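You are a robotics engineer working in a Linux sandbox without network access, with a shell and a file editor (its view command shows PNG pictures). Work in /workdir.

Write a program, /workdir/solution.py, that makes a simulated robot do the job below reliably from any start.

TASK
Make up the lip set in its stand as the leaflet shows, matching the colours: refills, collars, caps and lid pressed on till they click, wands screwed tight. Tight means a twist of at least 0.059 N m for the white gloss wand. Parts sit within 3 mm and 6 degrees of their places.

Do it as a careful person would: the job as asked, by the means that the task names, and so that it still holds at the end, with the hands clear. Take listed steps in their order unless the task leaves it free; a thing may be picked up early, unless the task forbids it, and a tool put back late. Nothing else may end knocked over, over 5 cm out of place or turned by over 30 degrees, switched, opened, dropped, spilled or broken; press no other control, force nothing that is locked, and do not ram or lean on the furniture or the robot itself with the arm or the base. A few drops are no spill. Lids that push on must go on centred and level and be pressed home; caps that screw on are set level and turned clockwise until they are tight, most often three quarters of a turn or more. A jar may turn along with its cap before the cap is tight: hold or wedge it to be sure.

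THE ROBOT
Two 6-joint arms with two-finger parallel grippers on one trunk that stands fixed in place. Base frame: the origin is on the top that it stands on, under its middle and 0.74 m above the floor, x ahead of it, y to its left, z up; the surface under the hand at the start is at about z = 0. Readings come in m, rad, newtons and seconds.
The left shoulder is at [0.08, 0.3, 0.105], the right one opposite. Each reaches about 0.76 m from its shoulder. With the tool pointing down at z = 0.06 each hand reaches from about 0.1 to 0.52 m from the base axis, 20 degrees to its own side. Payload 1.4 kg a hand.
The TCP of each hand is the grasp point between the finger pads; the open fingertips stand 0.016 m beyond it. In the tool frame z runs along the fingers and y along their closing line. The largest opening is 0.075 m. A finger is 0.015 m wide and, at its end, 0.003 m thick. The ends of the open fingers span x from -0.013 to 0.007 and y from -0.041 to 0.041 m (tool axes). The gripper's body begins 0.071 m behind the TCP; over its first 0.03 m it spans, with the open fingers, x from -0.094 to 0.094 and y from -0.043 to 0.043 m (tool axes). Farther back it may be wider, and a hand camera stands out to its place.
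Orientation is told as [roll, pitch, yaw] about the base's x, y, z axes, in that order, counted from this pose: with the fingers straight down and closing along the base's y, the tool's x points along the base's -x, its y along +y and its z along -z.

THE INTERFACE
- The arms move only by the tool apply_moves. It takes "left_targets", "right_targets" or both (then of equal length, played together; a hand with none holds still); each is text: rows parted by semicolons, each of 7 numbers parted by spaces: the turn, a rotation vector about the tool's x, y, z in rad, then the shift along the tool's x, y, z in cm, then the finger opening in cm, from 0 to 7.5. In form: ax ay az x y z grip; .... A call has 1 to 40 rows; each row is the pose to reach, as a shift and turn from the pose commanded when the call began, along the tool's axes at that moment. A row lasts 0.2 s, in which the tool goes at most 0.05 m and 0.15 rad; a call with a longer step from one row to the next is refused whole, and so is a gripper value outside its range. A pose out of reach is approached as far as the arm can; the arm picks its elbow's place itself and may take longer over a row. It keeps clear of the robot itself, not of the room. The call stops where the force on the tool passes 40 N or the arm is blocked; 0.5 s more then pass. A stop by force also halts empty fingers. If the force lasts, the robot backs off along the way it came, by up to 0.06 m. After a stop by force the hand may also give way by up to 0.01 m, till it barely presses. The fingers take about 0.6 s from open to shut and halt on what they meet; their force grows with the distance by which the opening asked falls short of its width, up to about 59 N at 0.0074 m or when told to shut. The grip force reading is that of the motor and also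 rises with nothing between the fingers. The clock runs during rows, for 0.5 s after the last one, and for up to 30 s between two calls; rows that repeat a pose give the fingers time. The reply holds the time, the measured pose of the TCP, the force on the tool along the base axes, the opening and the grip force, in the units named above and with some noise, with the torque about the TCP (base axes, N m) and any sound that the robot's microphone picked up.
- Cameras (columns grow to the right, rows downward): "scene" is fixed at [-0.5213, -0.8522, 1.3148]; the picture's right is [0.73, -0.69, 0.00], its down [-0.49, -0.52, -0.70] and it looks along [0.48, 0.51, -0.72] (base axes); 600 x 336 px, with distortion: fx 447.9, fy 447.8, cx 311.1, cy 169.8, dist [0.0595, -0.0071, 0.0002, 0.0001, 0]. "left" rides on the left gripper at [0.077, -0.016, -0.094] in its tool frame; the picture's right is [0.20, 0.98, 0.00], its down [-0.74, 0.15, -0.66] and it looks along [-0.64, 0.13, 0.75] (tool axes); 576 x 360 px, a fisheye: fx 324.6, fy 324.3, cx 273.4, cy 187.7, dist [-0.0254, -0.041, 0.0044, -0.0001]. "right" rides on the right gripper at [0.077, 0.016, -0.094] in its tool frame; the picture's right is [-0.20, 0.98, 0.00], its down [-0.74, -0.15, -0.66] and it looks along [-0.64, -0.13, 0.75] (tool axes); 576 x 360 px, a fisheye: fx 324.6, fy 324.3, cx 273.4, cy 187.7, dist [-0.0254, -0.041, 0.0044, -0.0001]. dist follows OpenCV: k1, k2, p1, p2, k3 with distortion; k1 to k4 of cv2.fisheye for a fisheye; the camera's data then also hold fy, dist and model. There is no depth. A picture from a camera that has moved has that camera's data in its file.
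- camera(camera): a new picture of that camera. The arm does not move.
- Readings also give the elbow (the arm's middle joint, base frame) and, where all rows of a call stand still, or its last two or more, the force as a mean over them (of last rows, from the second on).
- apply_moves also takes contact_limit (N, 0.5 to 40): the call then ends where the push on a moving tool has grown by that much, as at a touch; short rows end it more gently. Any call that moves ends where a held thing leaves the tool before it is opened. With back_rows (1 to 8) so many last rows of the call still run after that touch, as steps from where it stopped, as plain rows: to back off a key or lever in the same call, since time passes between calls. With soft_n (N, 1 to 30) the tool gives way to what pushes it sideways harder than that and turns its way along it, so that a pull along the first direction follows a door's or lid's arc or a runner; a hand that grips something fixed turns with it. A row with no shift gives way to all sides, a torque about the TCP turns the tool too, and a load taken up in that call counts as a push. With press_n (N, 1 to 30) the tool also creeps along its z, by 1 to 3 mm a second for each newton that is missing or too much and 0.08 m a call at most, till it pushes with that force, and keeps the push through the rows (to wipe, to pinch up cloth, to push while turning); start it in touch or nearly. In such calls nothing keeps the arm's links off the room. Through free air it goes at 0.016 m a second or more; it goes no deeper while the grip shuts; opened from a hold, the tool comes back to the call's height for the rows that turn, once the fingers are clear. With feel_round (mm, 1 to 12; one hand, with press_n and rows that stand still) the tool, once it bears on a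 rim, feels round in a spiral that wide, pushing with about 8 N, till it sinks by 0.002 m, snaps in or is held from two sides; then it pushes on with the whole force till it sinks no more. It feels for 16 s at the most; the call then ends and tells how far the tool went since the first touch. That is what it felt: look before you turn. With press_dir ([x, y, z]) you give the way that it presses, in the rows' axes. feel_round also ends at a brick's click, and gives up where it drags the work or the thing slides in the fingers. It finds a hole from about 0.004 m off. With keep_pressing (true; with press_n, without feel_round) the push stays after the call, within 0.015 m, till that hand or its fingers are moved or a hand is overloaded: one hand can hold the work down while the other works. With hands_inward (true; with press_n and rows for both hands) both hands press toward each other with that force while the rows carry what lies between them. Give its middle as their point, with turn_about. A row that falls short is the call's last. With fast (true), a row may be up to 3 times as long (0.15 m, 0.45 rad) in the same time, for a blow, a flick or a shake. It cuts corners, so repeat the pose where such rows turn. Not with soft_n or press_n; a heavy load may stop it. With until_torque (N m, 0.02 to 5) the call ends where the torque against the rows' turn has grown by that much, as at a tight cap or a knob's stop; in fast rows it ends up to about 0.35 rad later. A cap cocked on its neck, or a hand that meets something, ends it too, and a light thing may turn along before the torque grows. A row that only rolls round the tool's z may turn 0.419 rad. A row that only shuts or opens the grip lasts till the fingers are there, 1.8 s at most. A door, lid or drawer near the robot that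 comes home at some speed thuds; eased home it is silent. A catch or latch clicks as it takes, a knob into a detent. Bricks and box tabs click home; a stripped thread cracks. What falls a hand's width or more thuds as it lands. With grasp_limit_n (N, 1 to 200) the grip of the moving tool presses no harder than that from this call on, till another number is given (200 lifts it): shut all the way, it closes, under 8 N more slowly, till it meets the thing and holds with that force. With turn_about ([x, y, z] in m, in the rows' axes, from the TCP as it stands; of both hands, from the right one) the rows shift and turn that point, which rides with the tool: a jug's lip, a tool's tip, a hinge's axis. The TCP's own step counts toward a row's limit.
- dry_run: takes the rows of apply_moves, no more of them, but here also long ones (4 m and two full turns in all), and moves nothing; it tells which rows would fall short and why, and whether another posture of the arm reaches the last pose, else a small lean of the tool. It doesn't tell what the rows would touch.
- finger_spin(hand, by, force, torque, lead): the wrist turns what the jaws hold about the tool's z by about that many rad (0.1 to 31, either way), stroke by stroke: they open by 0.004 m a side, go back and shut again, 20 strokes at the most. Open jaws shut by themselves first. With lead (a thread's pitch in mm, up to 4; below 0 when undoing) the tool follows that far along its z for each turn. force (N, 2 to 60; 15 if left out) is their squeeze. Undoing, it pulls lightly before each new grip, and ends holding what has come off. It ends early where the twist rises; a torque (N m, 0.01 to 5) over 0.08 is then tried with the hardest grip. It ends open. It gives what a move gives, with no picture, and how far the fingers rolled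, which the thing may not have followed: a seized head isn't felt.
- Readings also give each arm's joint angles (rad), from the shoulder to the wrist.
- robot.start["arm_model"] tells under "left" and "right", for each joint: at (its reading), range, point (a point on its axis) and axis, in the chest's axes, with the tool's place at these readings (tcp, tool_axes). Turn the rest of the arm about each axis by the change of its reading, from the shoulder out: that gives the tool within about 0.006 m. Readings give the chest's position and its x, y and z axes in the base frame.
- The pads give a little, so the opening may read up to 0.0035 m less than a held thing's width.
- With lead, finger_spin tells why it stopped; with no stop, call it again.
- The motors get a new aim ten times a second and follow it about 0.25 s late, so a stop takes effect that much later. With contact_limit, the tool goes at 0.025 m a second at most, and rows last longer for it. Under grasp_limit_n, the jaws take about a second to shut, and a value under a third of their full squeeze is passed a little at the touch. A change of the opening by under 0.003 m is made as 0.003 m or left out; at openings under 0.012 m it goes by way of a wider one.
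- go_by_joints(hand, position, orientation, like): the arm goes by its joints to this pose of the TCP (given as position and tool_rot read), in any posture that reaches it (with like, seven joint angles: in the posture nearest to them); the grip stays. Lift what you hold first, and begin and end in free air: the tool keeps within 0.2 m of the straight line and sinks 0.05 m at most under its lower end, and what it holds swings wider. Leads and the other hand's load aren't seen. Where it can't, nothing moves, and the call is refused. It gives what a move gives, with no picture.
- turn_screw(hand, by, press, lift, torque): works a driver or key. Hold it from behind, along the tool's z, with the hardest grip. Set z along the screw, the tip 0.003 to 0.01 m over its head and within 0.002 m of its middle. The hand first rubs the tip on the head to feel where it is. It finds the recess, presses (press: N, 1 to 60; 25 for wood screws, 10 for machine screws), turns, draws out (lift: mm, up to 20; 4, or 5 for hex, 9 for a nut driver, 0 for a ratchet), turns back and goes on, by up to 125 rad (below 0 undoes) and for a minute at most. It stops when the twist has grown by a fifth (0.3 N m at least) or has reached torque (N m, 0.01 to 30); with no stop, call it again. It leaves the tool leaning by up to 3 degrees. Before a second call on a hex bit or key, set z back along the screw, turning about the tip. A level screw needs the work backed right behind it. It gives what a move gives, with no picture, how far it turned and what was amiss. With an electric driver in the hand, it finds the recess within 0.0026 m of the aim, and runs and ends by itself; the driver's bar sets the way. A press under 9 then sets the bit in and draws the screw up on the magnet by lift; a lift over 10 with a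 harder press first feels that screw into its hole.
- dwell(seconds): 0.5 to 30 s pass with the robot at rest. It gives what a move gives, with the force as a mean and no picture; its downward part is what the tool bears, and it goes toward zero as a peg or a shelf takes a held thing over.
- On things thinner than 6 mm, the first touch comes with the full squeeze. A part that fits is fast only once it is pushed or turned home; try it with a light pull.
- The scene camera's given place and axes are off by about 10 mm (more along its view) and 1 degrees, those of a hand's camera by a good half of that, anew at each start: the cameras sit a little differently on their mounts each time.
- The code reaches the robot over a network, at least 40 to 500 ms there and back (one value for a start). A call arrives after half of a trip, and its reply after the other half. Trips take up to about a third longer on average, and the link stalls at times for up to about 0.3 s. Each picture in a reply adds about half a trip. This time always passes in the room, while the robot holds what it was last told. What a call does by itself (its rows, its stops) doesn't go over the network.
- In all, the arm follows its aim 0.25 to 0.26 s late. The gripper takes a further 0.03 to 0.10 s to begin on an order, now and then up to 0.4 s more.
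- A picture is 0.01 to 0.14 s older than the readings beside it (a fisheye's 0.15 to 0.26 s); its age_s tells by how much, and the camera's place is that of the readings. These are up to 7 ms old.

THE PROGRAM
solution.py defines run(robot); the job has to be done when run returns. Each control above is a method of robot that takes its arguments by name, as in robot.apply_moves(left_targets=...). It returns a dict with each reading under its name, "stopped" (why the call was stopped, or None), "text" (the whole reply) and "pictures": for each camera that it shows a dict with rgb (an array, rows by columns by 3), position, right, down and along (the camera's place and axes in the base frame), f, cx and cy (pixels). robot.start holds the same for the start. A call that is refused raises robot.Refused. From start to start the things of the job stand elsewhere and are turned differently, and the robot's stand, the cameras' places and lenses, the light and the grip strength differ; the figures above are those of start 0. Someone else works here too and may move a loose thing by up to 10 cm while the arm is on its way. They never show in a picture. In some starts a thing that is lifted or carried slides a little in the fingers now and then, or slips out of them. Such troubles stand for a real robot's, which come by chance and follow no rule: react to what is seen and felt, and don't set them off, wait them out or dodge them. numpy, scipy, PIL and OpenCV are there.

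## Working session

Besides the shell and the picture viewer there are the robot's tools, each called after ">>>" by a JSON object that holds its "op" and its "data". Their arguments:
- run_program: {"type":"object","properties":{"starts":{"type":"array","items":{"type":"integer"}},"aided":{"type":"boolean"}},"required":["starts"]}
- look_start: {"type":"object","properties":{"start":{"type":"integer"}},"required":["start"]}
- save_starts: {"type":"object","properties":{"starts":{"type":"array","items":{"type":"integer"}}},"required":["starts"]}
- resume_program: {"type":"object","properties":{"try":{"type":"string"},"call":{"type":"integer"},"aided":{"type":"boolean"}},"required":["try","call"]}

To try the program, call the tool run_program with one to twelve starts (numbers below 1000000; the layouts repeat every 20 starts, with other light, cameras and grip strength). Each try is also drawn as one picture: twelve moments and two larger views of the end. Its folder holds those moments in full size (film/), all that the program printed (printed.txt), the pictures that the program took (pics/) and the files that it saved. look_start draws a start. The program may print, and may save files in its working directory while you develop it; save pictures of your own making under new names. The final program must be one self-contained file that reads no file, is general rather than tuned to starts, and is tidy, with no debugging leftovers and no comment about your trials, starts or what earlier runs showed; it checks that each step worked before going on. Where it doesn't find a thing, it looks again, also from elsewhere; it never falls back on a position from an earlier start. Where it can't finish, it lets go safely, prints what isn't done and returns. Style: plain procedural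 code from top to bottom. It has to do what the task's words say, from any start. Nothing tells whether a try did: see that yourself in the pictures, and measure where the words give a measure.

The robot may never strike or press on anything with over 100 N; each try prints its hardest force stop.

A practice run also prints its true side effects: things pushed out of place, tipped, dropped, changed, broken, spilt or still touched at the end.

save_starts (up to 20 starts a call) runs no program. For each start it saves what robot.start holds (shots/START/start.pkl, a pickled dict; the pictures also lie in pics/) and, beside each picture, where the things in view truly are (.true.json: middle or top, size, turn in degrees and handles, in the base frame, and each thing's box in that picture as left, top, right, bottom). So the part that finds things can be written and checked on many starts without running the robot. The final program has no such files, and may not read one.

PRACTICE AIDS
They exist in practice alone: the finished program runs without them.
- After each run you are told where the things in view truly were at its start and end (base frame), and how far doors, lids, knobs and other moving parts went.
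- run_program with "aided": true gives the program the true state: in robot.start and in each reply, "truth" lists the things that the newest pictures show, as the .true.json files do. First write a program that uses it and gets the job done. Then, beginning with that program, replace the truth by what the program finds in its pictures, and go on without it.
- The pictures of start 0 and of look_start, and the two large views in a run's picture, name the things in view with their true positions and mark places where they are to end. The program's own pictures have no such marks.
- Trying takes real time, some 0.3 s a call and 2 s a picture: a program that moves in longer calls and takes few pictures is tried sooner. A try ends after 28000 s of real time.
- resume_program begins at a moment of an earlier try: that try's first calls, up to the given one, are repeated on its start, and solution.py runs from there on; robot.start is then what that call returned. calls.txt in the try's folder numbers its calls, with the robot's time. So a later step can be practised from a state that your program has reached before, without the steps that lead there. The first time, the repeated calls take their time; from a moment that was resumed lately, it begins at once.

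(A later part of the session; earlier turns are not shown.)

View /workdir/runs/027_start59/film.png

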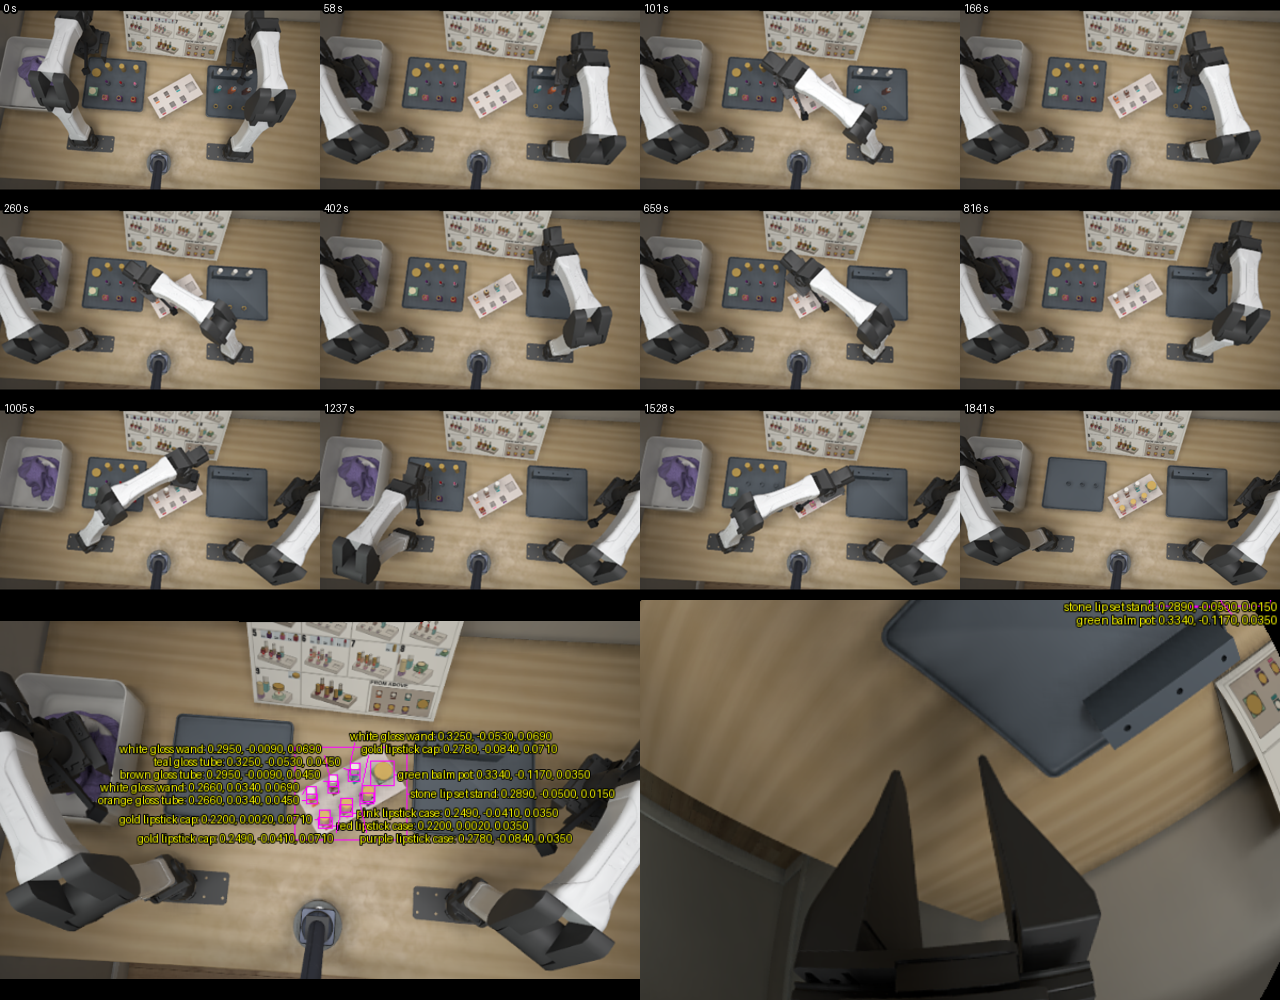

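```bash
cd /workdir && ls && wc -l src/*.py && cat final.sh && cat mk.sh
```

```text
body.py
calls.py
cols.pkl
crop.py
det1.pkl
det2.pkl
e10.py
e11.py
e12.py
e13.py
e14.py
e15.py
e16.py
e17.py
e18.py
e6.py
e7.py
e8.py
e9.py
ed.py
exlib.py
final.sh
fingers.pkl
fingers.py
kin.py
lay.py
lint.py
mk.sh
moved.py
o1.txt
o2.txt
off.py
old
partba.py
pics
raw.py
rows.pkl
runs
sheet.py
shots
solution.py
src
standba.pkl
standba.py
start0
svy.pkl
t1.py
t10.py
t11.py
t12.py
t13.py
t14.py
t15.py
t16.py
t17.py
t18.py
t19.out
t19.py
t2.py
t20.py
t21.py
t21a.out
t21b.out
t22.py
t23.py
t24.py
t25.py
t26.py
t27.py
t28.py
t3.py
t4.py
t5.py
t6.py
t7.py
t8.py
t9.py
tones.pkl
tones2.pkl
v
vis0.py
   315 src/a_base.py
   178 src/b_move.py
   351 src/c_see.py
   153 src/d_plan.py
    87 src/dev.py
   309 src/e_find.py
   441 src/f_work.py
     1 src/layouts.py
  1835 total
#!/bin/bash
cat src/[a-z]_*.py | grep -v '# dev$' > ${1:-solution.py}
#!/bin/bash
cat src/[a-z]_*.py src/dev.py src/layouts.py $1 > solution.py && python -m pyflakes solution.py 2>/dev/null | grep -i undefined; python -c "import ast;ast.parse(open('solution.py').read())"
```

```bash
cd /workdir && cat src/a_base.py src/b_move.py
```

```text
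"""Makes up the lip set in its stand, in the order of the leaflet.

The hand cameras find the parts. One Kalman filter holds the places of all things together with
the errors of both arms and cameras, and every picture corrects it by the things' edges.
Lengths are in m and angles in rad, except in the tables marked mm.
"""
from itertools import permutations, product
from types import SimpleNamespace as Bag

import cv2
import numpy as np
from numpy.linalg import inv, norm
from scipy.spatial import ConvexHull
from scipy.spatial.transform import Rotation

MM = 1e-3
DEG = np.pi / 180
UP = np.array([0, 0, 1.])

# ---------------------------------------------------------------- the things (mm)

# Each kind is a stack of pieces: form, two half widths (box) or two radii (round), foot, top, colour.
PIECES = {
    'stand': [('box', 110, 55, 0, 30, 'white')],
    'tube': [('box', 8.9, 8.9, 0, 58, 'own'), ('round', 6, 6, 58, 78, 'white')],
    'collar': [('round', 9, 9, 0, 10, 'gold')],
    'wand': [('round', 2, 2, 0, 44, 'white'), ('round', 9, 9, 44, 78, 'white')],
    'case': [('box', 10.9, 10.9, 0, 30, 'own'), ('round', 8.7, 8.7, 30, 42, 'gold')],
    'refill': [('round', 6.2, 6.2, 0, 28, 'grey'), ('round', 5.3, 5.3, 28, 37, 'own'),
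               ('round', 5.3, 4.7, 37, 43, 'own'), ('round', 4.7, 2.7, 43, 47.5, 'own')],
    'cap': [('round', 11.45, 11.45, 0, 53, 'gold')],
    'pot': [('box', 18.9, 18.9, 0, 22, 'own'), ('round', 16.3, 16.3, 22, 30, 'own')],
    'lid': [('round', 19.9, 19.9, 0, 14, 'gold')],
}
BORES = {'tube': 3.4, 'collar': 6.3, 'case': 6.6, 'pot': 15}
COLOURS = {'tube': ('orange', 'brown', 'teal'), 'case': ('red', 'pink', 'purple'),
           'refill': ('red', 'pink', 'purple'), 'pot': ('green',)}
# The stand's pockets by colour: middle and width; its colour marks: middle.
POCKETS = {'orange': (-82, 28, 19.2), 'brown': (-30, 28, 19.2), 'teal': (22, 28, 19.2),
           'red': (-82, -28, 23.2), 'pink': (-30, -28, 23.2), 'purple': (22, -28, 23.2),
           'green': (80, 0, 39.2)}
MARKS = list(product((-82, -30, 22), (12.5, -45.5)))
TRAY = 5 * MM
SQUARE = ('tube', 'case', 'pot')
# Where a part is gripped: the fingertips' height over its foot, and its width there.
GRIPS = {'tube': (42, 18), 'collar': (2.2, 18), 'wand': (60, 18), 'case': (21, 22), 'refill': (18, 12.6),
         'cap': (34, 23), 'pot': (13, 38), 'lid': (3.5, 40)}
# How a part goes onto its holder, in the leaflet's order: the height of the holder's mouth, the way from there to
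# the seat, the room that its foot needs over the mouth, how far back from the middle and with what lean (rad) it is
# set down, the hardest push (N), whether it goes round the mouth or into it, and whether it clicks home.
FITS = {kind: Bag(holder=holder, mouth=mouth * MM, depth=depth * MM, over=over * MM, back=back * MM,
                  lean=lean, push=push, ring=ring, clicks=clicks)
        for kind, holder, mouth, depth, over, back, lean, push, ring, clicks in (
            ('tube', 'stand', 30, 24, 15, 2.7, .12, 3, False, False),
            ('collar', 'tube', 78, 20, 15, 1.5, .15, 33, True, True),
            ('wand', 'tube', 78, 54, 12, 0, 0, 3, False, False),
            ('case', 'stand', 30, 16, 15, 2.7, .11, 3, False, False),
            ('refill', 'case', 42, 12, 15, 1.5, .15, 27, False, True),
            ('cap', 'case', 42, 12, 44, 1.5, .08, 21, True, True),
            ('pot', 'stand', 30, 10, 15, 2.5, .07, 3, False, False),
            ('lid', 'pot', 30, 8, 15, 1.5, .08, 24, True, True))}
# The length of a wand's thread, and the twist (N m) that counts as tight.
THREAD, TIGHT = 5 * MM, .059

# ---------------------------------------------------------------- the robot

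DOWN = np.diag([-1., 1., -1.])
AXES = (2, 1, 1, 1, 0, 2)
LINKS = np.array([[.02, 0, 0], [0, 0, .264], [.245, 0, .06], [0, 0, -.074], [0, 0, 0], [-.044, 0, -.1663]])
LOWEST = np.array([-2.58, -1.53, -1.15, -3.106, -1.535, -2.059])
HIGHEST = np.array([2.58, 2.05, 1.483, -.035, 1.535, 2.059])
STIFFNESS = np.array([80., 80., 80., 10., 10., 10.])
# How far the aim has to lead a joint against its friction, going down and going up.
LEAD = np.array([[-.006, -.024, -.018, -.016, -.015, -.018], [.007, .018, .013, .015, .015, .018]])
PLAY = np.array([3.7, 1.5, 1.5, 2.2, 2.2, 1.2]) * 1e-3
# The filter's entries for one arm.
FOOT, MOUNT, JOINTS, DRIFT = slice(0, 6), slice(6, 12), slice(12, 36), slice(30, 36)
DRIFT_SPREAD = .007
PAD = np.array([-.003, 0, .011])
ARM_SPREAD = np.r_[.008, .008, .002, [.003] * 3, [.007] * 3, [.006] * 3,
                   [.015] * 3, [.04] * 3, [.012] * 6, PLAY * .5, [DRIFT_SPREAD] * 6]

world = Bag()


class Setback(Exception):
    """A step did not work."""


# ---------------------------------------------------------------- geometry

def about(axis, angle):
    rot, i, j = np.eye(3), (axis + 1) % 3, (axis + 2) % 3
    rot[i, i] = rot[j, j] = np.cos(angle)
    rot[j, i], rot[i, j] = np.sin(angle), -np.sin(angle)
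    return rot


def pose(at=(0, 0, 0), rot=np.eye(3)):
    out = np.eye(4)
    out[:3, :3], out[:3, 3] = rot, at
    return out


def upright(at, yaw):
    return pose(at, about(2, yaw))


def raised(frame, height):
    return pose((0, 0, height)) @ frame


def twist(six):
    return pose(six[3:], Rotation.from_rotvec(six[:3]).as_matrix())


def untwist(frame):
    return np.r_[Rotation.from_matrix(frame[:3, :3]).as_rotvec(), frame[:3, 3]]


def skew(v):
    return np.array([[0, -v[2], v[1]], [v[2], 0, -v[0]], [-v[1], v[0], 0]])


def adjoint(frame):
    out = np.zeros((6, 6))
    out[:3, :3] = out[3:, 3:] = frame[:3, :3]
    out[3:, :3] = skew(frame[:3, 3]) @ frame[:3, :3]
    return out


def mapped(frame, points):
    return np.asarray(points) @ frame[:3, :3].T + frame[:3, 3]


def yaw_of(frame):
    return np.arctan2(-frame[0, 1], frame[1, 1])


def wrapped(angle, period=2 * np.pi):
    return (angle + period / 2) % period - period / 2


def hull(points):
    return np.unique(np.round(ConvexHull(points).equations, 7), axis=0)


def hides(planes, eye, points, margin):
    """Which points a convex solid, grown by margin, hides from the eye."""
    along = (points - eye) @ planes[:, :3].T
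    cut = (margin - planes[:, :3] @ eye - planes[:, 3]) / np.where(along == 0, 1e-12, along)
    enter = np.where(along < 0, cut, -np.inf).max(1)
    leave = np.where(along >= 0, cut, np.inf).min(1)
    return (enter < leave) & (enter < 1) & (leave > 0)


# ---------------------------------------------------------------- kinematics

def chain(arm, q):
    """The tool's pose and the joints' screw axes."""
    rot, at, screws = np.eye(3), arm.shoulder, []
    for axis, link, angle in zip(AXES, LINKS, q):
        screws.append(np.r_[rot[:, axis], skew(at) @ rot[:, axis]])
        rot = rot @ about(axis, angle)
        at = at + rot @ link
    return pose(at, rot @ DOWN), np.array(screws).T


def solve_joints(arm, tool):
    rot = tool[:3, :3] @ DOWN
    wrist = tool[:3, 3] - rot @ LINKS[5] - arm.shoulder
    swing = np.arctan2(wrist[1], wrist[0])
    rest = about(2, -swing) @ rot
    pitch = np.arctan2(rest[0, 2], rest[2, 2])
    out = np.hypot(wrist[0], wrist[1]) - LINKS[0, 0] - LINKS[3, 2] * np.sin(pitch)
    up = wrist[2] - LINKS[3, 2] * np.cos(pitch)
    upper, fore, span = LINKS[1, 2], norm(LINKS[2]), np.hypot(out, up)
    bend = np.arccos(np.clip((upper ** 2 + span ** 2 - fore ** 2) / (2 * upper * span), -1, 1))
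    shoulder = np.pi / 2 - np.arctan2(up, out) - bend
    slope = np.arctan2(up - upper * np.cos(shoulder), out - upper * np.sin(shoulder))
    elbow = np.arctan2(LINKS[2, 2], LINKS[2, 0]) - slope - shoulder
    return np.array([swing, shoulder, elbow, pitch - shoulder - elbow,
                     -np.arcsin(rest[1, 2]), np.arctan2(rest[1, 0], rest[1, 1])])


def joint_room(q):
    """How far the joints are from their ends, and the elbow from a stretch at which the arm steers badly."""
    return min((q - LOWEST).min(), (HIGHEST - q).min(), q[2] + .9)


def body_room(arm, tool):
    """How far the hand and its camera keep from the arm's own foot."""
    camera, tcp = (tool @ arm.mount)[:3, 3] - arm.shoulder, tool[:3, 3] - arm.shoulder
    return min(norm(np.r_[camera[:2], max(0, camera[2])]) - .097, norm(tcp[:2]) - .135)


def joint_errors(arm, q):
    """Maps the filter's offsets, gains, plays and drifts to the errors of the joints."""
    return np.hstack([np.eye(6), np.diag(q - [0, .3, 0, -.5, 0, 0]), -np.diag(arm.side_of_play), np.eye(6)])


def footing(arm):
    return pose(arm.shoulder) @ twist(world.x[arm.slots][FOOT]) @ pose(-arm.shoulder)


def true_joints(arm, q):
    return q + joint_errors(arm, q) @ world.x[arm.slots][JOINTS]


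def tool_of(arm):
    """Where the tool truly is."""
    return footing(arm) @ chain(arm, true_joints(arm, arm.q))[0]


def joints_for(arm, tool):
    """The joint readings at which the tool is truly at this pose."""
    q = solve_joints(arm, inv(footing(arm)) @ tool)
    return 2 * q - true_joints(arm, q)


def levers(arm, point):
    """How a point that rides with the tool moves with each joint."""
    screws = chain(arm, true_joints(arm, arm.q))[1]
    return screws[3:] - skew(point) @ screws[:3]


def mount_of(arm):
    return arm.mount @ twist(world.x[arm.slots][MOUNT])


def camera_of(arm):
    return tool_of(arm) @ mount_of(arm)


# ---------------------------------------------------------------- the filter's state

def new_slots(spread):
    count = len(world.x)
    world.x = np.r_[world.x, np.zeros(len(spread))]
    world.cov = np.pad(world.cov, (0, len(spread)))
    world.cov[count:, count:] = np.diag(np.square(spread))
    return slice(count, len(world.x))


def new_arm(name, side):
    mount = twist(np.array({'left': [-.5993, -.4882, 1.3037, .077, -.016, -.094],
                            'right': [-.5148, -.6328, 1.6899, .077, .016, -.094]}[name]))
    arm = Bag(kind='arm', name=name, side=side, shoulder=np.array([.06, .3 * side, .105]), mount=mount,
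              slots=new_slots(ARM_SPREAD), lead=LEAD.copy(), side_of_play=np.zeros(6),
              q=None, opening=.075, held=None, tilt=0., regrip=False)
    world.x[arm.slots][24:30] = PLAY
    return arm


def top_of(kind):
    return PIECES[kind][-1][4] * MM


def label(thing):
    return f'{thing.colour} {thing.kind}'


def place_of(thing):
    if thing is None:
        return np.eye(4)
    if thing.kind == 'arm':
        return tool_of(thing)
    return place_of(thing.parent) @ local_of(thing)


def local_of(thing):
    return thing.local @ twist(world.x[thing.slots])


def attach(thing, parent, local, spread, pivot=None):
    """Lets a thing ride on a parent (None is the table), forgetting what was known of its place."""
    thing.parent, thing.local = parent, local
    world.x[thing.slots] = 0
    world.cov[thing.slots] = 0
    world.cov[:, thing.slots] = 0
    loosen(thing, spread, pivot)


def loosen(thing, spread, pivot=None):
    """Adds doubt to a thing's place: turns about and shifts along the axes of pivot (in its parent's frame)."""
    to_own = np.eye(6) if pivot is None else adjoint(inv(local_of(thing)) @ pivot)
    world.cov[thing.slots, thing.slots] += to_own @ np.diag(np.square(spread)) @ to_own.T


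def rides_on(thing, other):
    while thing is not None and thing is not other:
        thing = getattr(thing, 'parent', None)
    return thing is other


def motion_of(thing):
    """How a thing or tool moves in the room (as a twist) with each of the filter's entries."""
    if thing is None:
        return np.zeros((6, len(world.x)))
    if thing.kind == 'arm':
        out = motion_of(None)
        out[:, thing.slots][:, FOOT] = adjoint(pose(thing.shoulder))
        out[:, thing.slots][:, JOINTS] = chain(thing, true_joints(thing, thing.q))[1] @ joint_errors(thing, thing.q)
        return out
    out = motion_of(thing.parent)
    out[:, thing.slots] += adjoint(place_of(thing))
    return out


def motion_in_view(arm, things):
    """How each thing moves before the arm's camera with each of the filter's entries."""
    camera = camera_of(arm)
    own = motion_of(arm)
    own[:, arm.slots][:, MOUNT] += adjoint(camera)
    return [adjoint(inv(camera)) @ (motion_of(thing) - own) for thing in things]


# ---------------------------------------------------------------- moving

def unsettle(arm, spread):
    world.cov[arm.slots, arm.slots][DRIFT, DRIFT] += np.diag(np.square(spread * np.ones(6)))


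def read(reply):
    """Takes in the readings of both arms. What is known of an arm's errors fades as it moves."""
    world.reply = reply
    for arm in world.arms:
        roll, pitch, yaw = reply[f'{arm.name}_tool_rot']
        arm.reading = pose(reply[f'{arm.name}_position'], about(2, yaw) @ about(1, pitch) @ about(0, roll) @ DOWN)
        q = solve_joints(arm, arm.reading)
        moved = np.zeros(6) if arm.q is None else q - arm.q
        arm.q, arm.gap = q, reply[f'{arm.name}_finger_gap']
        keep = np.exp(-norm(moved) / 2)
        fade = np.ones(len(world.x))
        fade[arm.slots][DRIFT] = keep
        world.x *= fade
        world.cov *= np.outer(fade, fade)
        unsettle(arm, np.hypot(DRIFT_SPREAD * np.sqrt(1 - keep ** 2) * (norm(moved) > .01),
                               np.minimum(.3 * abs(moved), .0012)))
    return reply


def cut_adrift(arm):
    """Notes that the commanded pose is not known, and takes the read one for it."""
    arm.commanded, arm.aim, arm.adrift = arm.reading, arm.q.copy(), True


def send(arm, aims, **options):
    """Plays joint aims as rows, adding rows where a step would be too long."""
    rows = [arm.aim]
    for aim in np.clip(aims, LOWEST + .002, HIGHEST - .002):
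        step = untwist(inv(chain(arm, rows[-1])[0]) @ chain(arm, aim)[0])
        count = int(max(norm(step[:3]) / .13, norm(step[3:]) / .04, abs(aim - rows[-1]).max() / .2)) + 1
        rows += list(np.linspace(rows[-1], aim, count + 1)[1:])
    for first in range(1, len(rows), 40):
        batch = rows[first:first + 40]
        steps = [untwist(inv(arm.commanded) @ chain(arm, q)[0]) for q in batch]
        text = ';'.join(' '.join(f'{v:.5f}' for v in (*step[:3], *100 * step[3:], 100 * arm.opening)) for step in steps)
        reply = read(world.robot.apply_moves(**{f'{arm.name}_targets': text}, **options))
        world.heard += reply['text'].count('snap')
        arm.commanded, arm.aim = chain(arm, batch[-1])[0], batch[-1]
        if 'out of reach' in reply['text']:
            reply['stopped'] = 'out of reach'
        if reply['stopped']:
            cut_adrift(arm)
            unsettle(arm, .003)
            break
    return reply


def resting_aim(arm, q=None):
    """The aim that pulls no joint either way."""
    return (arm.q if q is None else q) + arm.lead.mean(0)


def follow(arm, path, least=.002):
    """Goes through joint readings, each aim leading by the joint's friction; shorter moves are left out."""
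    if abs(np.clip(path[-1], LOWEST, HIGHEST) - path[-1]).max() > .03:
        raise Setback(f'the {arm.name} arm cannot reach there')
    aims, last, way = [], arm.q.copy(), np.zeros(6)
    for q in path:
        moving = abs(q - last) > least
        way = np.where(moving, np.sign(q - last), way)
        last = np.where(moving, q, last)
        aims.append(last + np.choose(way.astype(int) + 1, [arm.lead[0], arm.lead.mean(0), arm.lead[1]]))
    reply = send(arm, aims + aims[-1:] * 2 + [resting_aim(arm, last)])
    arm.side_of_play = np.where(way != 0, way, arm.side_of_play)
    if reply['stopped']:
        raise Setback(f'the {arm.name} arm was stopped: {reply["stopped"]}')
    for j in np.flatnonzero(way):
        row = int(way[j] > 0)
        learnt = arm.lead[row, j] + .4 * np.clip(last[j] - arm.q[j], -.008, .008)
        arm.lead[row, j] = np.clip(learnt, LEAD[row, j] - .015, LEAD[row, j] + .015)


def line(start, end, step=.02):
    """Poses along a straight line."""
    turn = Rotation.from_matrix(end[:3, :3] @ start[:3, :3].T).as_rotvec()
    shift = end[:3, 3] - start[:3, 3]
    count = int(max(norm(shift) / step, norm(turn) / .12)) + 1
    return [pose(start[:3, 3] + shift * k, Rotation.from_rotvec(turn * k).as_matrix() @ start[:3, :3])
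            for k in np.arange(1, count + 1) / count]


def glide(arm, tool, step=.02):
    follow(arm, [joints_for(arm, each) for each in line(tool_of(arm), tool, step)])


def reach(arm, tool, within=1.2 * MM, step=.02):
    """Glides to a pose and corrects until the tool is there."""
    for _ in range(4):
        miss = untwist(inv(tool_of(arm)) @ tool)
        if norm(miss[3:]) < within and norm(miss[:3]) < within * 10:
            break
        glide(arm, tool, step)


def set_fingers(arm, opening, **options):
    arm.opening = opening
    return send(arm, [arm.aim] * 2, **options)


def hand_pose(at, yaw, tilt):
    """The tool at a point, its fingers leaning by tilt away from its camera."""
    return pose(at, about(2, yaw) @ about(1, -tilt) @ DOWN)


def bearing(arm, at):
    return np.arctan2(at[1] - arm.shoulder[1], at[0] - arm.shoulder[0])


def tilt_of(tool):
    return np.arctan2(-tool[2, 0], -tool[2, 2])


def reachable_pose(arm, at, yaw, tilt):
    """The hand's pose, its fingers leaning outward from the shoulder as far as the joints need."""
    swing, options = bearing(arm, at), []
    for lean in np.arange(0, 50, 2) * DEG:
        tool = pose(at, about(2, swing) @ about(1, -lean) @ hand_pose(at, yaw - swing, tilt)[:3, :3])
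        options.append((joint_room(joints_for(arm, tool)), tool))
        if options[-1][0] > .05:
            break
    return max(options, key=lambda option: option[0])[1]


def cruise(arm):
    """The height at which the hand and what it holds pass over everything."""
    return .155 + (max(0, GRIPS[arm.held.kind][0] * MM - .012) if arm.held else 0)


def travel(arm, goal):
    """Goes up, across and down to the goal."""
    start, height = tool_of(arm), cruise(arm)
    ends = []
    for tool in (start, goal):
        out = tool[:3, 3] - arm.shoulder
        ends.append(np.array([bearing(arm, tool[:3, 3]), np.hypot(out[0], out[1]), tool[2, 3],
                              wrapped(yaw_of(tool) - bearing(arm, tool[:3, 3])), tilt_of(tool)]))
    tops = [np.where(np.arange(5) == 2, np.maximum(end, height), end) for end in ends]
    path = []
    for a, b, step in ((ends[0], tops[0], .025), (tops[0], tops[1], .035), (tops[1], ends[1], .025)):
        count = int(max(norm((b - a)[:3] * [a[1], 1, 1]) / step, abs(b - a)[3:].max() / .12) + .9)
        for swing, out, z, yaw, tilt in np.linspace(a, b, count + 1)[1:]:
            at = np.r_[arm.shoulder[:2] + out * np.array([np.cos(swing), np.sin(swing)]), z]
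            path.append(joints_for(arm, reachable_pose(arm, at, swing + yaw, tilt)))
        path += path[-1:]
    follow(arm, path[:-2] + [joints_for(arm, goal)])


def lookout(arm, out, inward, askew):
    """A pose over the table: so far out from the shoulder, swung inward and turned further inward by so many degrees."""
    swing = -arm.side * inward * DEG
    at = np.r_[arm.shoulder[:2] + out * np.array([np.cos(swing), np.sin(swing)]), cruise(arm) + .015]
    return reachable_pose(arm, at, swing - arm.side * askew * DEG, 0)


def park(arm):
    place = raised(lookout(arm, .22, -35, 0), .02)
    if norm((tool_of(arm) - place)[:3, 3]) > .03:
        travel(arm, reachable_pose(arm, place[:3, 3], yaw_of(place), 0))


def other_arm(arm):
    return world.arms[arm is world.arms[0]]


def take_command(arm):
    """Lifts the hand by its joints, after which the commanded pose is known."""
    tool = reachable_pose(arm, arm.reading[:3, 3] + [0, 0, .02], yaw_of(arm.reading), 0)
    roll_pitch_yaw = Rotation.from_matrix(tool[:3, :3] @ DOWN).as_euler('xyz')
    read(world.robot.go_by_joints(hand=arm.name, position=tool[:3, 3].tolist(), orientation=roll_pitch_yaw.tolist()))
    arm.commanded, arm.aim, arm.adrift = tool, solve_joints(arm, tool), False
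```

```bash
cd /workdir && cat src/f_work.py
```

```text
# ---------------------------------------------------------------- picking up and putting down

def clearing(kind):
    """How far the hand rises from its grip till the fingertips are over the part."""
    return top_of(kind) - GRIPS[kind][0] * MM + .01


def rise(arm, height):
    tool = tool_of(arm)
    glide(arm, reachable_pose(arm, tool[:3, 3] + height * UP, yaw_of(tool), tilt_of(tool)), .008)


def close_in(arm, thing, yaw, tilt):
    """Brings the open fingers round a thing, looking at it on the way."""
    def grasp(height):
        return raised(square_to(place_of(thing), yaw, thing.kind) @ grip_of(thing.kind, tilt), height)

    park(other_arm(arm))
    arm.opening = open_width(thing.kind)
    approach(arm, lambda: grasp(clearing(thing.kind)))
    for height, within in ((clearing(thing.kind), 3 * MM), (.003, 2 * MM)):
        reach(arm, grasp(height), within, .012)
        pic = watch(arm, place_of(thing)[:3, 3])
        note('pick h', height * 1e3, 'miss', untwist(inv(tool_of(arm)) @ grasp(height)) * 1e3, 'sup', float(thing.support))  # dev
        if thing.parent is None and not among(thing, pic.shown):
            lose(thing)
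            raise Setback(f'the {label(thing)} does not show')
    reach(arm, grasp(0))


def pick(arm, thing, yaw, tilt):
    """Grips a thing, which centres it and squares it between the fingers, and lifts it."""
    close_in(arm, thing, yaw, tilt)
    set_fingers(arm, 0, grasp_limit_n=30)
    note('closed gap', arm.gap * 1e3, 'force', world.reply[f'{arm.name}_grip_force'])  # dev
    if not has_hold(arm, thing):
        lose(thing)
        raise Setback(f'the fingers missed the {label(thing)}')
    lift, local = lift_of(thing), inv(tool_of(arm)) @ place_of(thing)
    squared = pose(local[:3, 3] * [1, 0, 1], about(1, np.arctan2(-local[0, 2], -local[2, 2])) @ DOWN)
    attach(thing, arm, squared, [.008, .012, .008, .0006, .0003, .0007], pose(PAD))
    arm.held, arm.tilt, arm.regrip, thing.sunk_to = thing, tilt, False, 0.
    glide(arm, raised(tool_of(arm), lift), .006)
    check_grip(arm)


def has_hold(arm, thing):
    return abs(arm.gap / MM + .8 - GRIPS[thing.kind][1]) < 2


def check_grip(arm):
    if not has_hold(arm, arm.held):
        raise Setback(f'the {label(arm.held)} has left the fingers')


def look_at_load(arm, spot):
    """Checks the grip and looks at the held thing, which may have slid on its way."""
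    check_grip(arm)
    loosen(arm.held, [.004, .03, .004, .001, .0001, .002], pose(PAD))
    watch(arm, spot)


def holding_pose(thing, place):
    return place @ inv(local_of(thing))


def pushing_aim(arm, q, way, point, force):
    """The aim that takes the joints to q, each going its way, while a point on the tool pushes with a force."""
    return q + arm.lead.mean(0) + way * (arm.lead[1] - arm.lead[0]) / 2 + force @ levers(arm, point) / STIFFNESS


def bear_down(arm, place, force, drive=1., rows=2):
    """Steers the held thing to a place while pushing it down with a force."""
    q, lower = (joints_for(arm, holding_pose(arm.held, raised(place, height))) for height in (0, -.002))
    way = drive * np.clip((lower - arm.q) / .005, -1, 1)
    return send(arm, np.linspace(arm.aim, pushing_aim(arm, q, way, place[:3, 3], -force * UP), rows + 1)[1:])


def put_down(arm, spot):
    """Stands the held thing on a free spot; a wand goes back into its rack."""
    thing = arm.held
    depth = RACKED['wand'][1] * (thing.kind == 'wand')
    park(other_arm(arm))
    approach(arm, lambda: holding_pose(thing, raised(spot, depth + .012)))
    look_at_load(arm, spot[:3, 3])
    reach(arm, holding_pose(thing, raised(spot, depth + .003)), 1.5 * MM, .006)
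    for _ in range(8 + int(depth / .002)):
        height = place_of(thing)[2, 3] - spot[2, 3]
        bear_down(arm, raised(spot, height - .003), 0)
        if height - .0007 < place_of(thing)[2, 3] - spot[2, 3] < .002:
            break
    note('put down', untwist(inv(spot) @ place_of(thing)) * 1e3)  # dev
    if place_of(thing)[2, 3] > spot[2, 3] + .007:
        raise Setback(f'the {label(thing)} does not come down')
    send(arm, [resting_aim(arm)])
    set_fingers(arm, open_width(thing.kind))
    place = upright((*place_of(thing)[:2, 3], spot[2, 3]), yaw_of(place_of(thing)))
    attach(thing, None, place, [0, 0, .03, .002, .002, .0003])
    arm.held, thing.sunk_to = None, depth
    unsettle(arm, JOLT)
    rise(arm, clearing(thing.kind))
    watch(arm, spot[:3, 3])


def set_aside(arm):
    """Stands what the hand holds on the handiest free spot."""
    thing = arm.held
    spots = sorted(free_spots(), key=lambda spot: norm(spot[:2] - thing.home[:2, 3]))[:6]
    options = [(*best_yaws(arm, thing, upright(spot, 0), None, [arm.tilt])[0], spot)
               for spot in ([thing.home[:3, 3]] if thing.kind == 'wand' else spots)]
    cost, yaw, spot = min(options, key=lambda option: option[0], default=(np.inf, 0, None))
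    if cost > TOO_COSTLY:
        raise Setback(f'there is no room to put down the {label(thing)}')
    put_down(arm, upright(spot, yaw))


def mislay(thing):
    """Notes that a part has left the fingers or its holder and has to be looked for on the table."""
    attach(thing, None, upright((*place_of(thing)[:2, 3], TRAY), 0), np.zeros(6))
    lose(thing)


# ---------------------------------------------------------------- setting in

JOLT = np.array([3, 6, 6, 6, 4, 3]) * 1e-3
# Where to set a part down on the mouth, try after try: so many mm further back and to the side.
LANDINGS = ((0, 0), (.7, 0), (1, 1.2), (1, -1.2), (-1, 0), (2.5, 0), (1.5, 2.4), (1.5, -2.4))


def aim_at(arm, spot):
    """Turns the wrist till the held thing's foot will land on a spot when the shoulder alone lowers it."""
    for _ in range(3):
        foot = place_of(arm.held)[:3, 3]
        lever = levers(arm, foot)
        landing = np.eye(3)[:2] - np.outer(lever[:2, 1] / lever[2, 1], UP)
        miss = landing @ (spot - foot)
        if norm(miss) < .7 * MM:
            break
        change = np.zeros(6)
        change[3:5] = np.linalg.solve(landing @ lever[:, 3:5], miss)
        change *= abs(change) > .002
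        goal = arm.q + change
        follow(arm, [goal - .014 * (change != 0)] * 2 + [goal])


def slip_in(arm, mouth, low, length):
    """Sets the leaning thing down on the mouth, slides it by a length or till its low edge catches, and rights it."""
    thing = arm.held
    fit, foot = FITS[thing.kind], place_of(thing)[:3, 3]
    rel = lambda: untwist(inv(mouth) @ place_of(thing)) * 1e3  # dev
    lever = levers(arm, foot)
    sweep = (-low if fit.ring else low) * (fit.lean > 0)
    shoulder, sliding = np.eye(6)[1], np.zeros(6)
    sliding[[1, 3, 4]] = np.linalg.solve(lever[:, [1, 3, 4]], sweep)
    down = arm.q + shoulder * (mouth[2, 3] - foot[2] - .001) / lever[2, 1]
    aims = [pushing_aim(arm, q, shoulder, foot, 0 * UP) for q in np.linspace(arm.q, down, 4)]
    aims += [pushing_aim(arm, down, shoulder, foot, -force * UP) for force in (.6, 1.2, 2, 2)]
    way = np.where(shoulder, 1, np.clip(.6 * sliding, -1, 1))
    aims += [pushing_aim(arm, down + length * k * sliding, way, foot, 1.8 * k * sweep - 2 * UP)
             for k in np.linspace(0, 1, 8)]
    send(arm, aims + aims[-1:])
    note('   slid', rel(), world.reply[f'{arm.name}_ft_force'])  # dev
    caught, shares = pose(place_of(thing)[:3, 3], mouth[:3, :3]), np.linspace(0, 1, 7)[1:]
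    path = [joints_for(arm, holding_pose(thing, raised(leaning(caught, low, fit.lean * (1 - k)), -.003 * k)))
            for k in shares]
    way = np.clip((path[-1] - arm.q) / .01, -1, 1)
    aims = [pushing_aim(arm, q, way, foot, 1.5 * (1 - k * k) * sweep - 1.5 * UP) for q, k in zip(path, shares)]
    send(arm, aims + aims[-1:] + [resting_aim(arm, path[-1])])
    note('   righted', rel(), world.reply[f'{arm.name}_ft_force'])  # dev


def jolted(arm, holder):
    """Adds the doubt that comes of a touch: the arm flexes, and the holder shifts within its play."""
    unsettle(arm, JOLT)
    if holder.kind != 'stand':
        loosen(holder, [.02, .02, .02, .0003, .0003, 0])
        holder = holder.parent
    loosen(holder, [0, 0, .003, .0004, .0004, 0])
    if arm.held:
        loosen(arm.held, [.003, .02, .003, .0004, .0001, .0006], pose(PAD))


def enter(arm, holder, yaw):
    """Brings the held thing's foot into or round its holder's mouth."""
    thing, fit = arm.held, FITS[arm.held.kind]

    def mouth():
        return square_to(place_of(holder) @ mouth_on(holder, thing), yaw, thing.kind)

    def observe():
        check_grip(arm)
        watch(arm, mouth()[:3, 3])

    rel = lambda: untwist(inv(mouth()) @ place_of(thing)) * 1e3  # dev
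    before = local_of(thing)  # dev
    loosen(thing, [.004, .03, .004, .001, .0001, .002], pose(PAD))
    approach(arm, lambda: holding_pose(thing, raised(mouth(), fit.over)))
    look_at_load(arm, mouth()[:3, 3])
    note('over', rel(), 'in hand', untwist(inv(before) @ local_of(thing)) * 1e3, 'sup', float(thing.support), float(holder.support))  # dev
    reach(arm, holding_pose(thing, raised(mouth(), fit.over)), 2.5 * MM)
    low = low_side(arm, mouth(), thing.kind)
    for back, across in np.array(LANDINGS) * MM + (fit.back, 0):
        aside = back * (low if fit.ring else -low) + across * np.cross(UP, low)
        lever = levers(arm, mouth()[:3, 3])[:, 1]
        hover = pose(aside + lever * .005 / lever[2]) @ leaning(mouth(), low, fit.lean)
        reach(arm, holding_pose(thing, hover), 2 * MM, .008)
        observe()
        aim_at(arm, mouth()[:3, 3] + aside)
        note('  hover', rel(), 'sup', float(thing.support), float(holder.support), versus(thing, holder))  # dev
        slip_in(arm, mouth(), low, back + .0055)
        jolted(arm, holder)
        observe()
        note('   seen', rel(), float(thing.support), float(holder.support), versus(thing, holder))  # dev
        depth = mouth()[2, 3] - place_of(thing)[2, 3]
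        if depth > .003:
            note('ENTERED', label(thing), LANDINGS.index((round((back - fit.back) / MM, 1), round(across / MM, 1))))  # dev
            return
        glide(arm, holding_pose(thing, upright(place_of(thing)[:3, 3] + (depth + .007) * UP, yaw_of(mouth()))), .004)
        jolted(arm, holder)
        observe()
    raise Setback(f'the {label(thing)} would not go in')


def seat_of(holder, thing):
    """Where a push brings the thing, in its holder's frame: a wand to the top of the thread, all else home."""
    return raised(mouth_on(holder, thing), THREAD * (thing.kind == 'wand') - FITS[thing.kind].depth)


def over_seat(thing, holder):
    return (place_of(thing) - place_of(holder) @ seat_of(holder, thing))[2, 3]


def press_home(arm, holder, heard):
    """Pushes the held thing down its holder, ever harder where it stops, till it clicks or bears."""
    thing, fit, force = arm.held, FITS[arm.held.kind], 0
    pocket = place_of(world.stand) @ mouth_on(world.stand, thing if holder is world.stand else holder)
    axis = upright((*pocket[:2, 3], 0), yaw_of(place_of(thing)))
    for _ in range(40):
        height = place_of(thing)[2, 3]
        reply = bear_down(arm, raised(axis, height - .004), force)
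        note('   sink F', force, 'short', over_seat(thing, holder) * 1e3, 'off', untwist(inv(axis) @ place_of(thing))[:5] * 1e3, 'F', reply[f'{arm.name}_ft_force'], reply['stopped'], 'SNAP' * (world.heard - heard))  # dev
        if reply['stopped'] or (fit.clicks and world.heard > heard):
            break
        if height - place_of(thing)[2, 3] < .001:
            if force >= (fit.push if fit.clicks or over_seat(thing, holder) < .002 else 9):
                break
            force += 3
    bear_down(arm, raised(axis, place_of(thing)[2, 3]), 0, .3, 3 + force // 4)
    note('   eased', over_seat(thing, holder) * 1e3, world.reply[f'{arm.name}_ft_force'])  # dev
    if fit.clicks:
        if world.heard == heard:
            raise Setback(f'the {label(thing)} did not click')
        return
    check_grip(arm)
    jolted(arm, holder)
    look(arm)
    note('  pressed', over_seat(thing, holder) * 1e3, float(thing.support), versus(thing, holder))  # dev
    if over_seat(thing, holder) > .004:
        raise Setback(f'the {label(thing)} is stuck on its way')


def let_go(arm, holder):
    """Opens the fingers from the thing, which then rides on the holder."""
    thing = arm.held
    turn = yaw_of(place_of(thing)) - yaw_of(place_of(holder))
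    set_fingers(arm, open_width(thing.kind))
    play = [.02, .02, .02, .0005, .0005, .0015] if holder.kind == 'stand' else [.01, .01, 0, .0002, .0002, .0015]
    attach(thing, holder, square_to(seat_of(holder, thing), turn, thing.kind), play)
    arm.held = None
    jolted(arm, holder)


def check_fitted(arm, thing):
    """Lifts the open hand off a fitted part and makes sure that the part has stayed on its holder."""
    for _ in range(3):
        rise(arm, clearing(thing.kind))
        if not among(thing, look(arm).missing):
            note('left', thing.kind, untwist(inv(seat_of(thing.parent, thing)) @ local_of(thing)) * 1e3, float(thing.support), versus(thing, thing.parent))  # dev
            return
    mislay(thing)
    raise Setback(f'the {label(thing)} has not stayed in its place')


# ---------------------------------------------------------------- screwing

STROKE = np.linspace(50, -50, 19) * DEG


def plan_stroke(wand):
    """The arm, the tilt and the yaws with which a wand is best turned."""
    foot, options = place_of(wand)[:3, 3], []
    for arm in world.arms:
        scene = surroundings(arm, wand, wand.parent, foot)
        for tilt, yaw in product(TILTS[2:], bearing(arm, foot) + np.arange(-45, 46, 15) * DEG):
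            tools = [upright(foot, yaw + turn) @ grip_of('wand', tilt) for turn in STROKE[::6]]
            cost = sum(pose_cost(arm, [tool, tool], tool[:3, 3], *scene) for tool in tools)
            options.append((cost + tilt_cost(tilt), arm, tilt, yaw))
    cost, arm, tilt, yaw = min(options, key=lambda option: option[0])
    note('stroke plan', arm.name, cost, tilt / DEG, (yaw - bearing(arm, foot)) / DEG)  # dev
    if cost == np.inf:
        raise Setback('there is no room to turn the wand')
    return arm, tilt, yaw + STROKE


def stroke(arm, wand, tilt, yaws):
    """Turns the open hand back, grips the wand and turns it clockwise. Notes the twists halfway and at the end."""
    def grasp(yaw):
        return upright(place_of(wand)[:3, 3], yaw) @ grip_of('wand', tilt)

    turn = wrapped(yaw_of(tool_of(arm)) - yaws[0])
    follow(arm, [joints_for(arm, grasp(yaws[0] + rest)) for rest in np.linspace(turn, 0, 2 + int(abs(turn) / .125))])
    watch(arm, place_of(wand)[:3, 3])
    reach(arm, grasp(yaws[0]))
    set_fingers(arm, 0, grasp_limit_n=20)
    if not has_hold(arm, wand):
        raise Setback('the fingers missed the wand')
    path = np.array([joints_for(arm, raised(grasp(yaw), -.001)) for yaw in yaws])
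    ways = np.clip(np.gradient(path, axis=0) / .002, -1, 1)
    aims = [pushing_aim(arm, q, way, grasp(0)[:3, 3], -1.5 * UP) for q, way in zip(path, ways)]
    wand.twists.append([send(arm, half)[f'{arm.name}_moment'][2] for half in (aims[:10], aims[10:])])
    note('  stroke', np.array(wand.twists[-1]), 'lag', (arm.q - path[-1]) * 1e3, 'short', over_seat(wand, wand.parent) * 1e3, float(wand.support), versus(wand, wand.parent))  # dev
    send(arm, [resting_aim(arm, path[-1])])
    set_fingers(arm, .03)
    jolted(arm, wand.parent)
    wand.local = raised(wand.local, -np.clip(over_seat(wand, wand.parent) + THREAD, 0, .0007))
    loosen(wand, [0, 0, 0, 0, 0, .0007])


def screw_tight(colour):
    """Turns a tube's wand till it resists a whole stroke by well over the twist that counts as tight."""
    wand = fitted('wand', colour)
    arm, tilt, yaws = plan_stroke(wand)
    close_in(arm, wand, yaws[0], tilt)
    for _ in range(14):
        stroke(arm, wand, tilt, yaws)
        if min(wand.twists[-1]) > np.median(wand.twists[:5]) + 1.7 * TIGHT:
            rise(arm, clearing('wand'))
            note('tight', len(wand.twists), float(np.median(wand.twists[:5])), min(wand.twists[-1]))  # dev
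            return
    raise Setback('the wand does not get tight')


# ---------------------------------------------------------------- the job

def fetch(thing, holder):
    """Gets a thing into a hand that can fit it, if need be by way of the other one."""
    for _ in range(3):
        move = plan(thing, holder)
        note('====', label(thing), label(holder), move.arm.name, 'tilt', move.tilt / DEG, 'cost', move.cost, 'spot', move.spot)  # dev
        pick(move.arm, thing, move.pick_yaw, move.tilt)
        if move.spot is None:
            return move.arm
        put_down(move.arm, upright(move.spot, move.put_yaw))
    raise Setback(f'there is no room to handle the {label(thing)}')


def fit_part(kind, colour):
    """Fits the part of a kind that belongs at the pocket of a colour. One that fails is set down and taken anew."""
    if fitted(kind, colour):
        return
    for arm in world.arms:
        if arm.held and arm.regrip:
            set_aside(arm)
    holder = holder_for(kind, colour)
    arm = next((arm for arm in world.arms if arm.held), None) or fetch(part_for(kind, colour), holder)
    thing, heard = arm.held, world.heard
    park(other_arm(arm))
    cost, yaw = best_yaws(arm, thing, place_of(holder) @ mouth_on(holder, thing), holder, [arm.tilt])[0]
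    try:
        if cost > TOO_COSTLY:
            raise Setback(f'the {label(thing)} cannot be fitted as it is held')
        checkpoint()  # dev
        enter(arm, holder, yaw)
        press_home(arm, holder, heard)
    except Setback:
        if not unsure():
            thing.failures += 1
            arm.regrip = kind != 'wand' or cost > TOO_COSTLY
        raise
    let_go(arm, holder)
    check_fitted(arm, thing)


def back_off():
    """Lifts both hands clear of the things, and notes what has left them."""
    for arm in world.arms:
        if arm.held and not has_hold(arm, arm.held):
            mislay(arm.held)
            arm.held = None
        if not arm.held and arm.opening == 0:
            set_fingers(arm, min(.075, max(arm.gap, .018) + .014))
        if tool_of(arm)[2, 3] < cruise(arm) - .01:
            rise(arm, cruise(arm) - tool_of(arm)[2, 3])
        if arm.adrift:
            take_command(arm)


def clear_hands():
    """Sets down what the hands hold and takes them out of the way."""
    for arm in world.arms:
        if arm.held:
            set_aside(arm)
        park(arm)


def persist(name, step, *arguments, tries=8, seek=True):
    """Tries a step till it works, each time first finding the things that have gone astray. Tells whether it did."""
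    for _ in range(tries):
        try:
            back_off()
            if seek:
                look_around()
            step(*arguments)
            checkpoint()  # dev
            return True
        except (Setback, world.robot.Refused) as trouble:
            print(f'{name}: {trouble}')
            note('SETBACK', trouble); checkpoint()  # dev
    return False


def steps():
    """The leaflet's steps in their order: a name, a function and its arguments."""
    yield 'finding the parts', note_homes
    for kind, fit in FITS.items():
        for colour in COLOURS[kind if fit.holder == 'stand' else fit.holder]:
            yield f'{kind} at the {colour} pocket', fit_part, kind, colour
            if kind == 'wand':
                yield f'screwing the wand at the {colour} pocket', screw_tight, colour


def run(robot):
    wake(robot)
    list_things()
    to_do = list(steps())
    while to_do and persist(*to_do[0]):
        del to_do[0]
    persist('clearing the hands', clear_hands, tries=3, seek=False)
    print('Not done: ' + '; '.join(step[0] for step in to_do) if to_do else 'The lip set is made up.')
```

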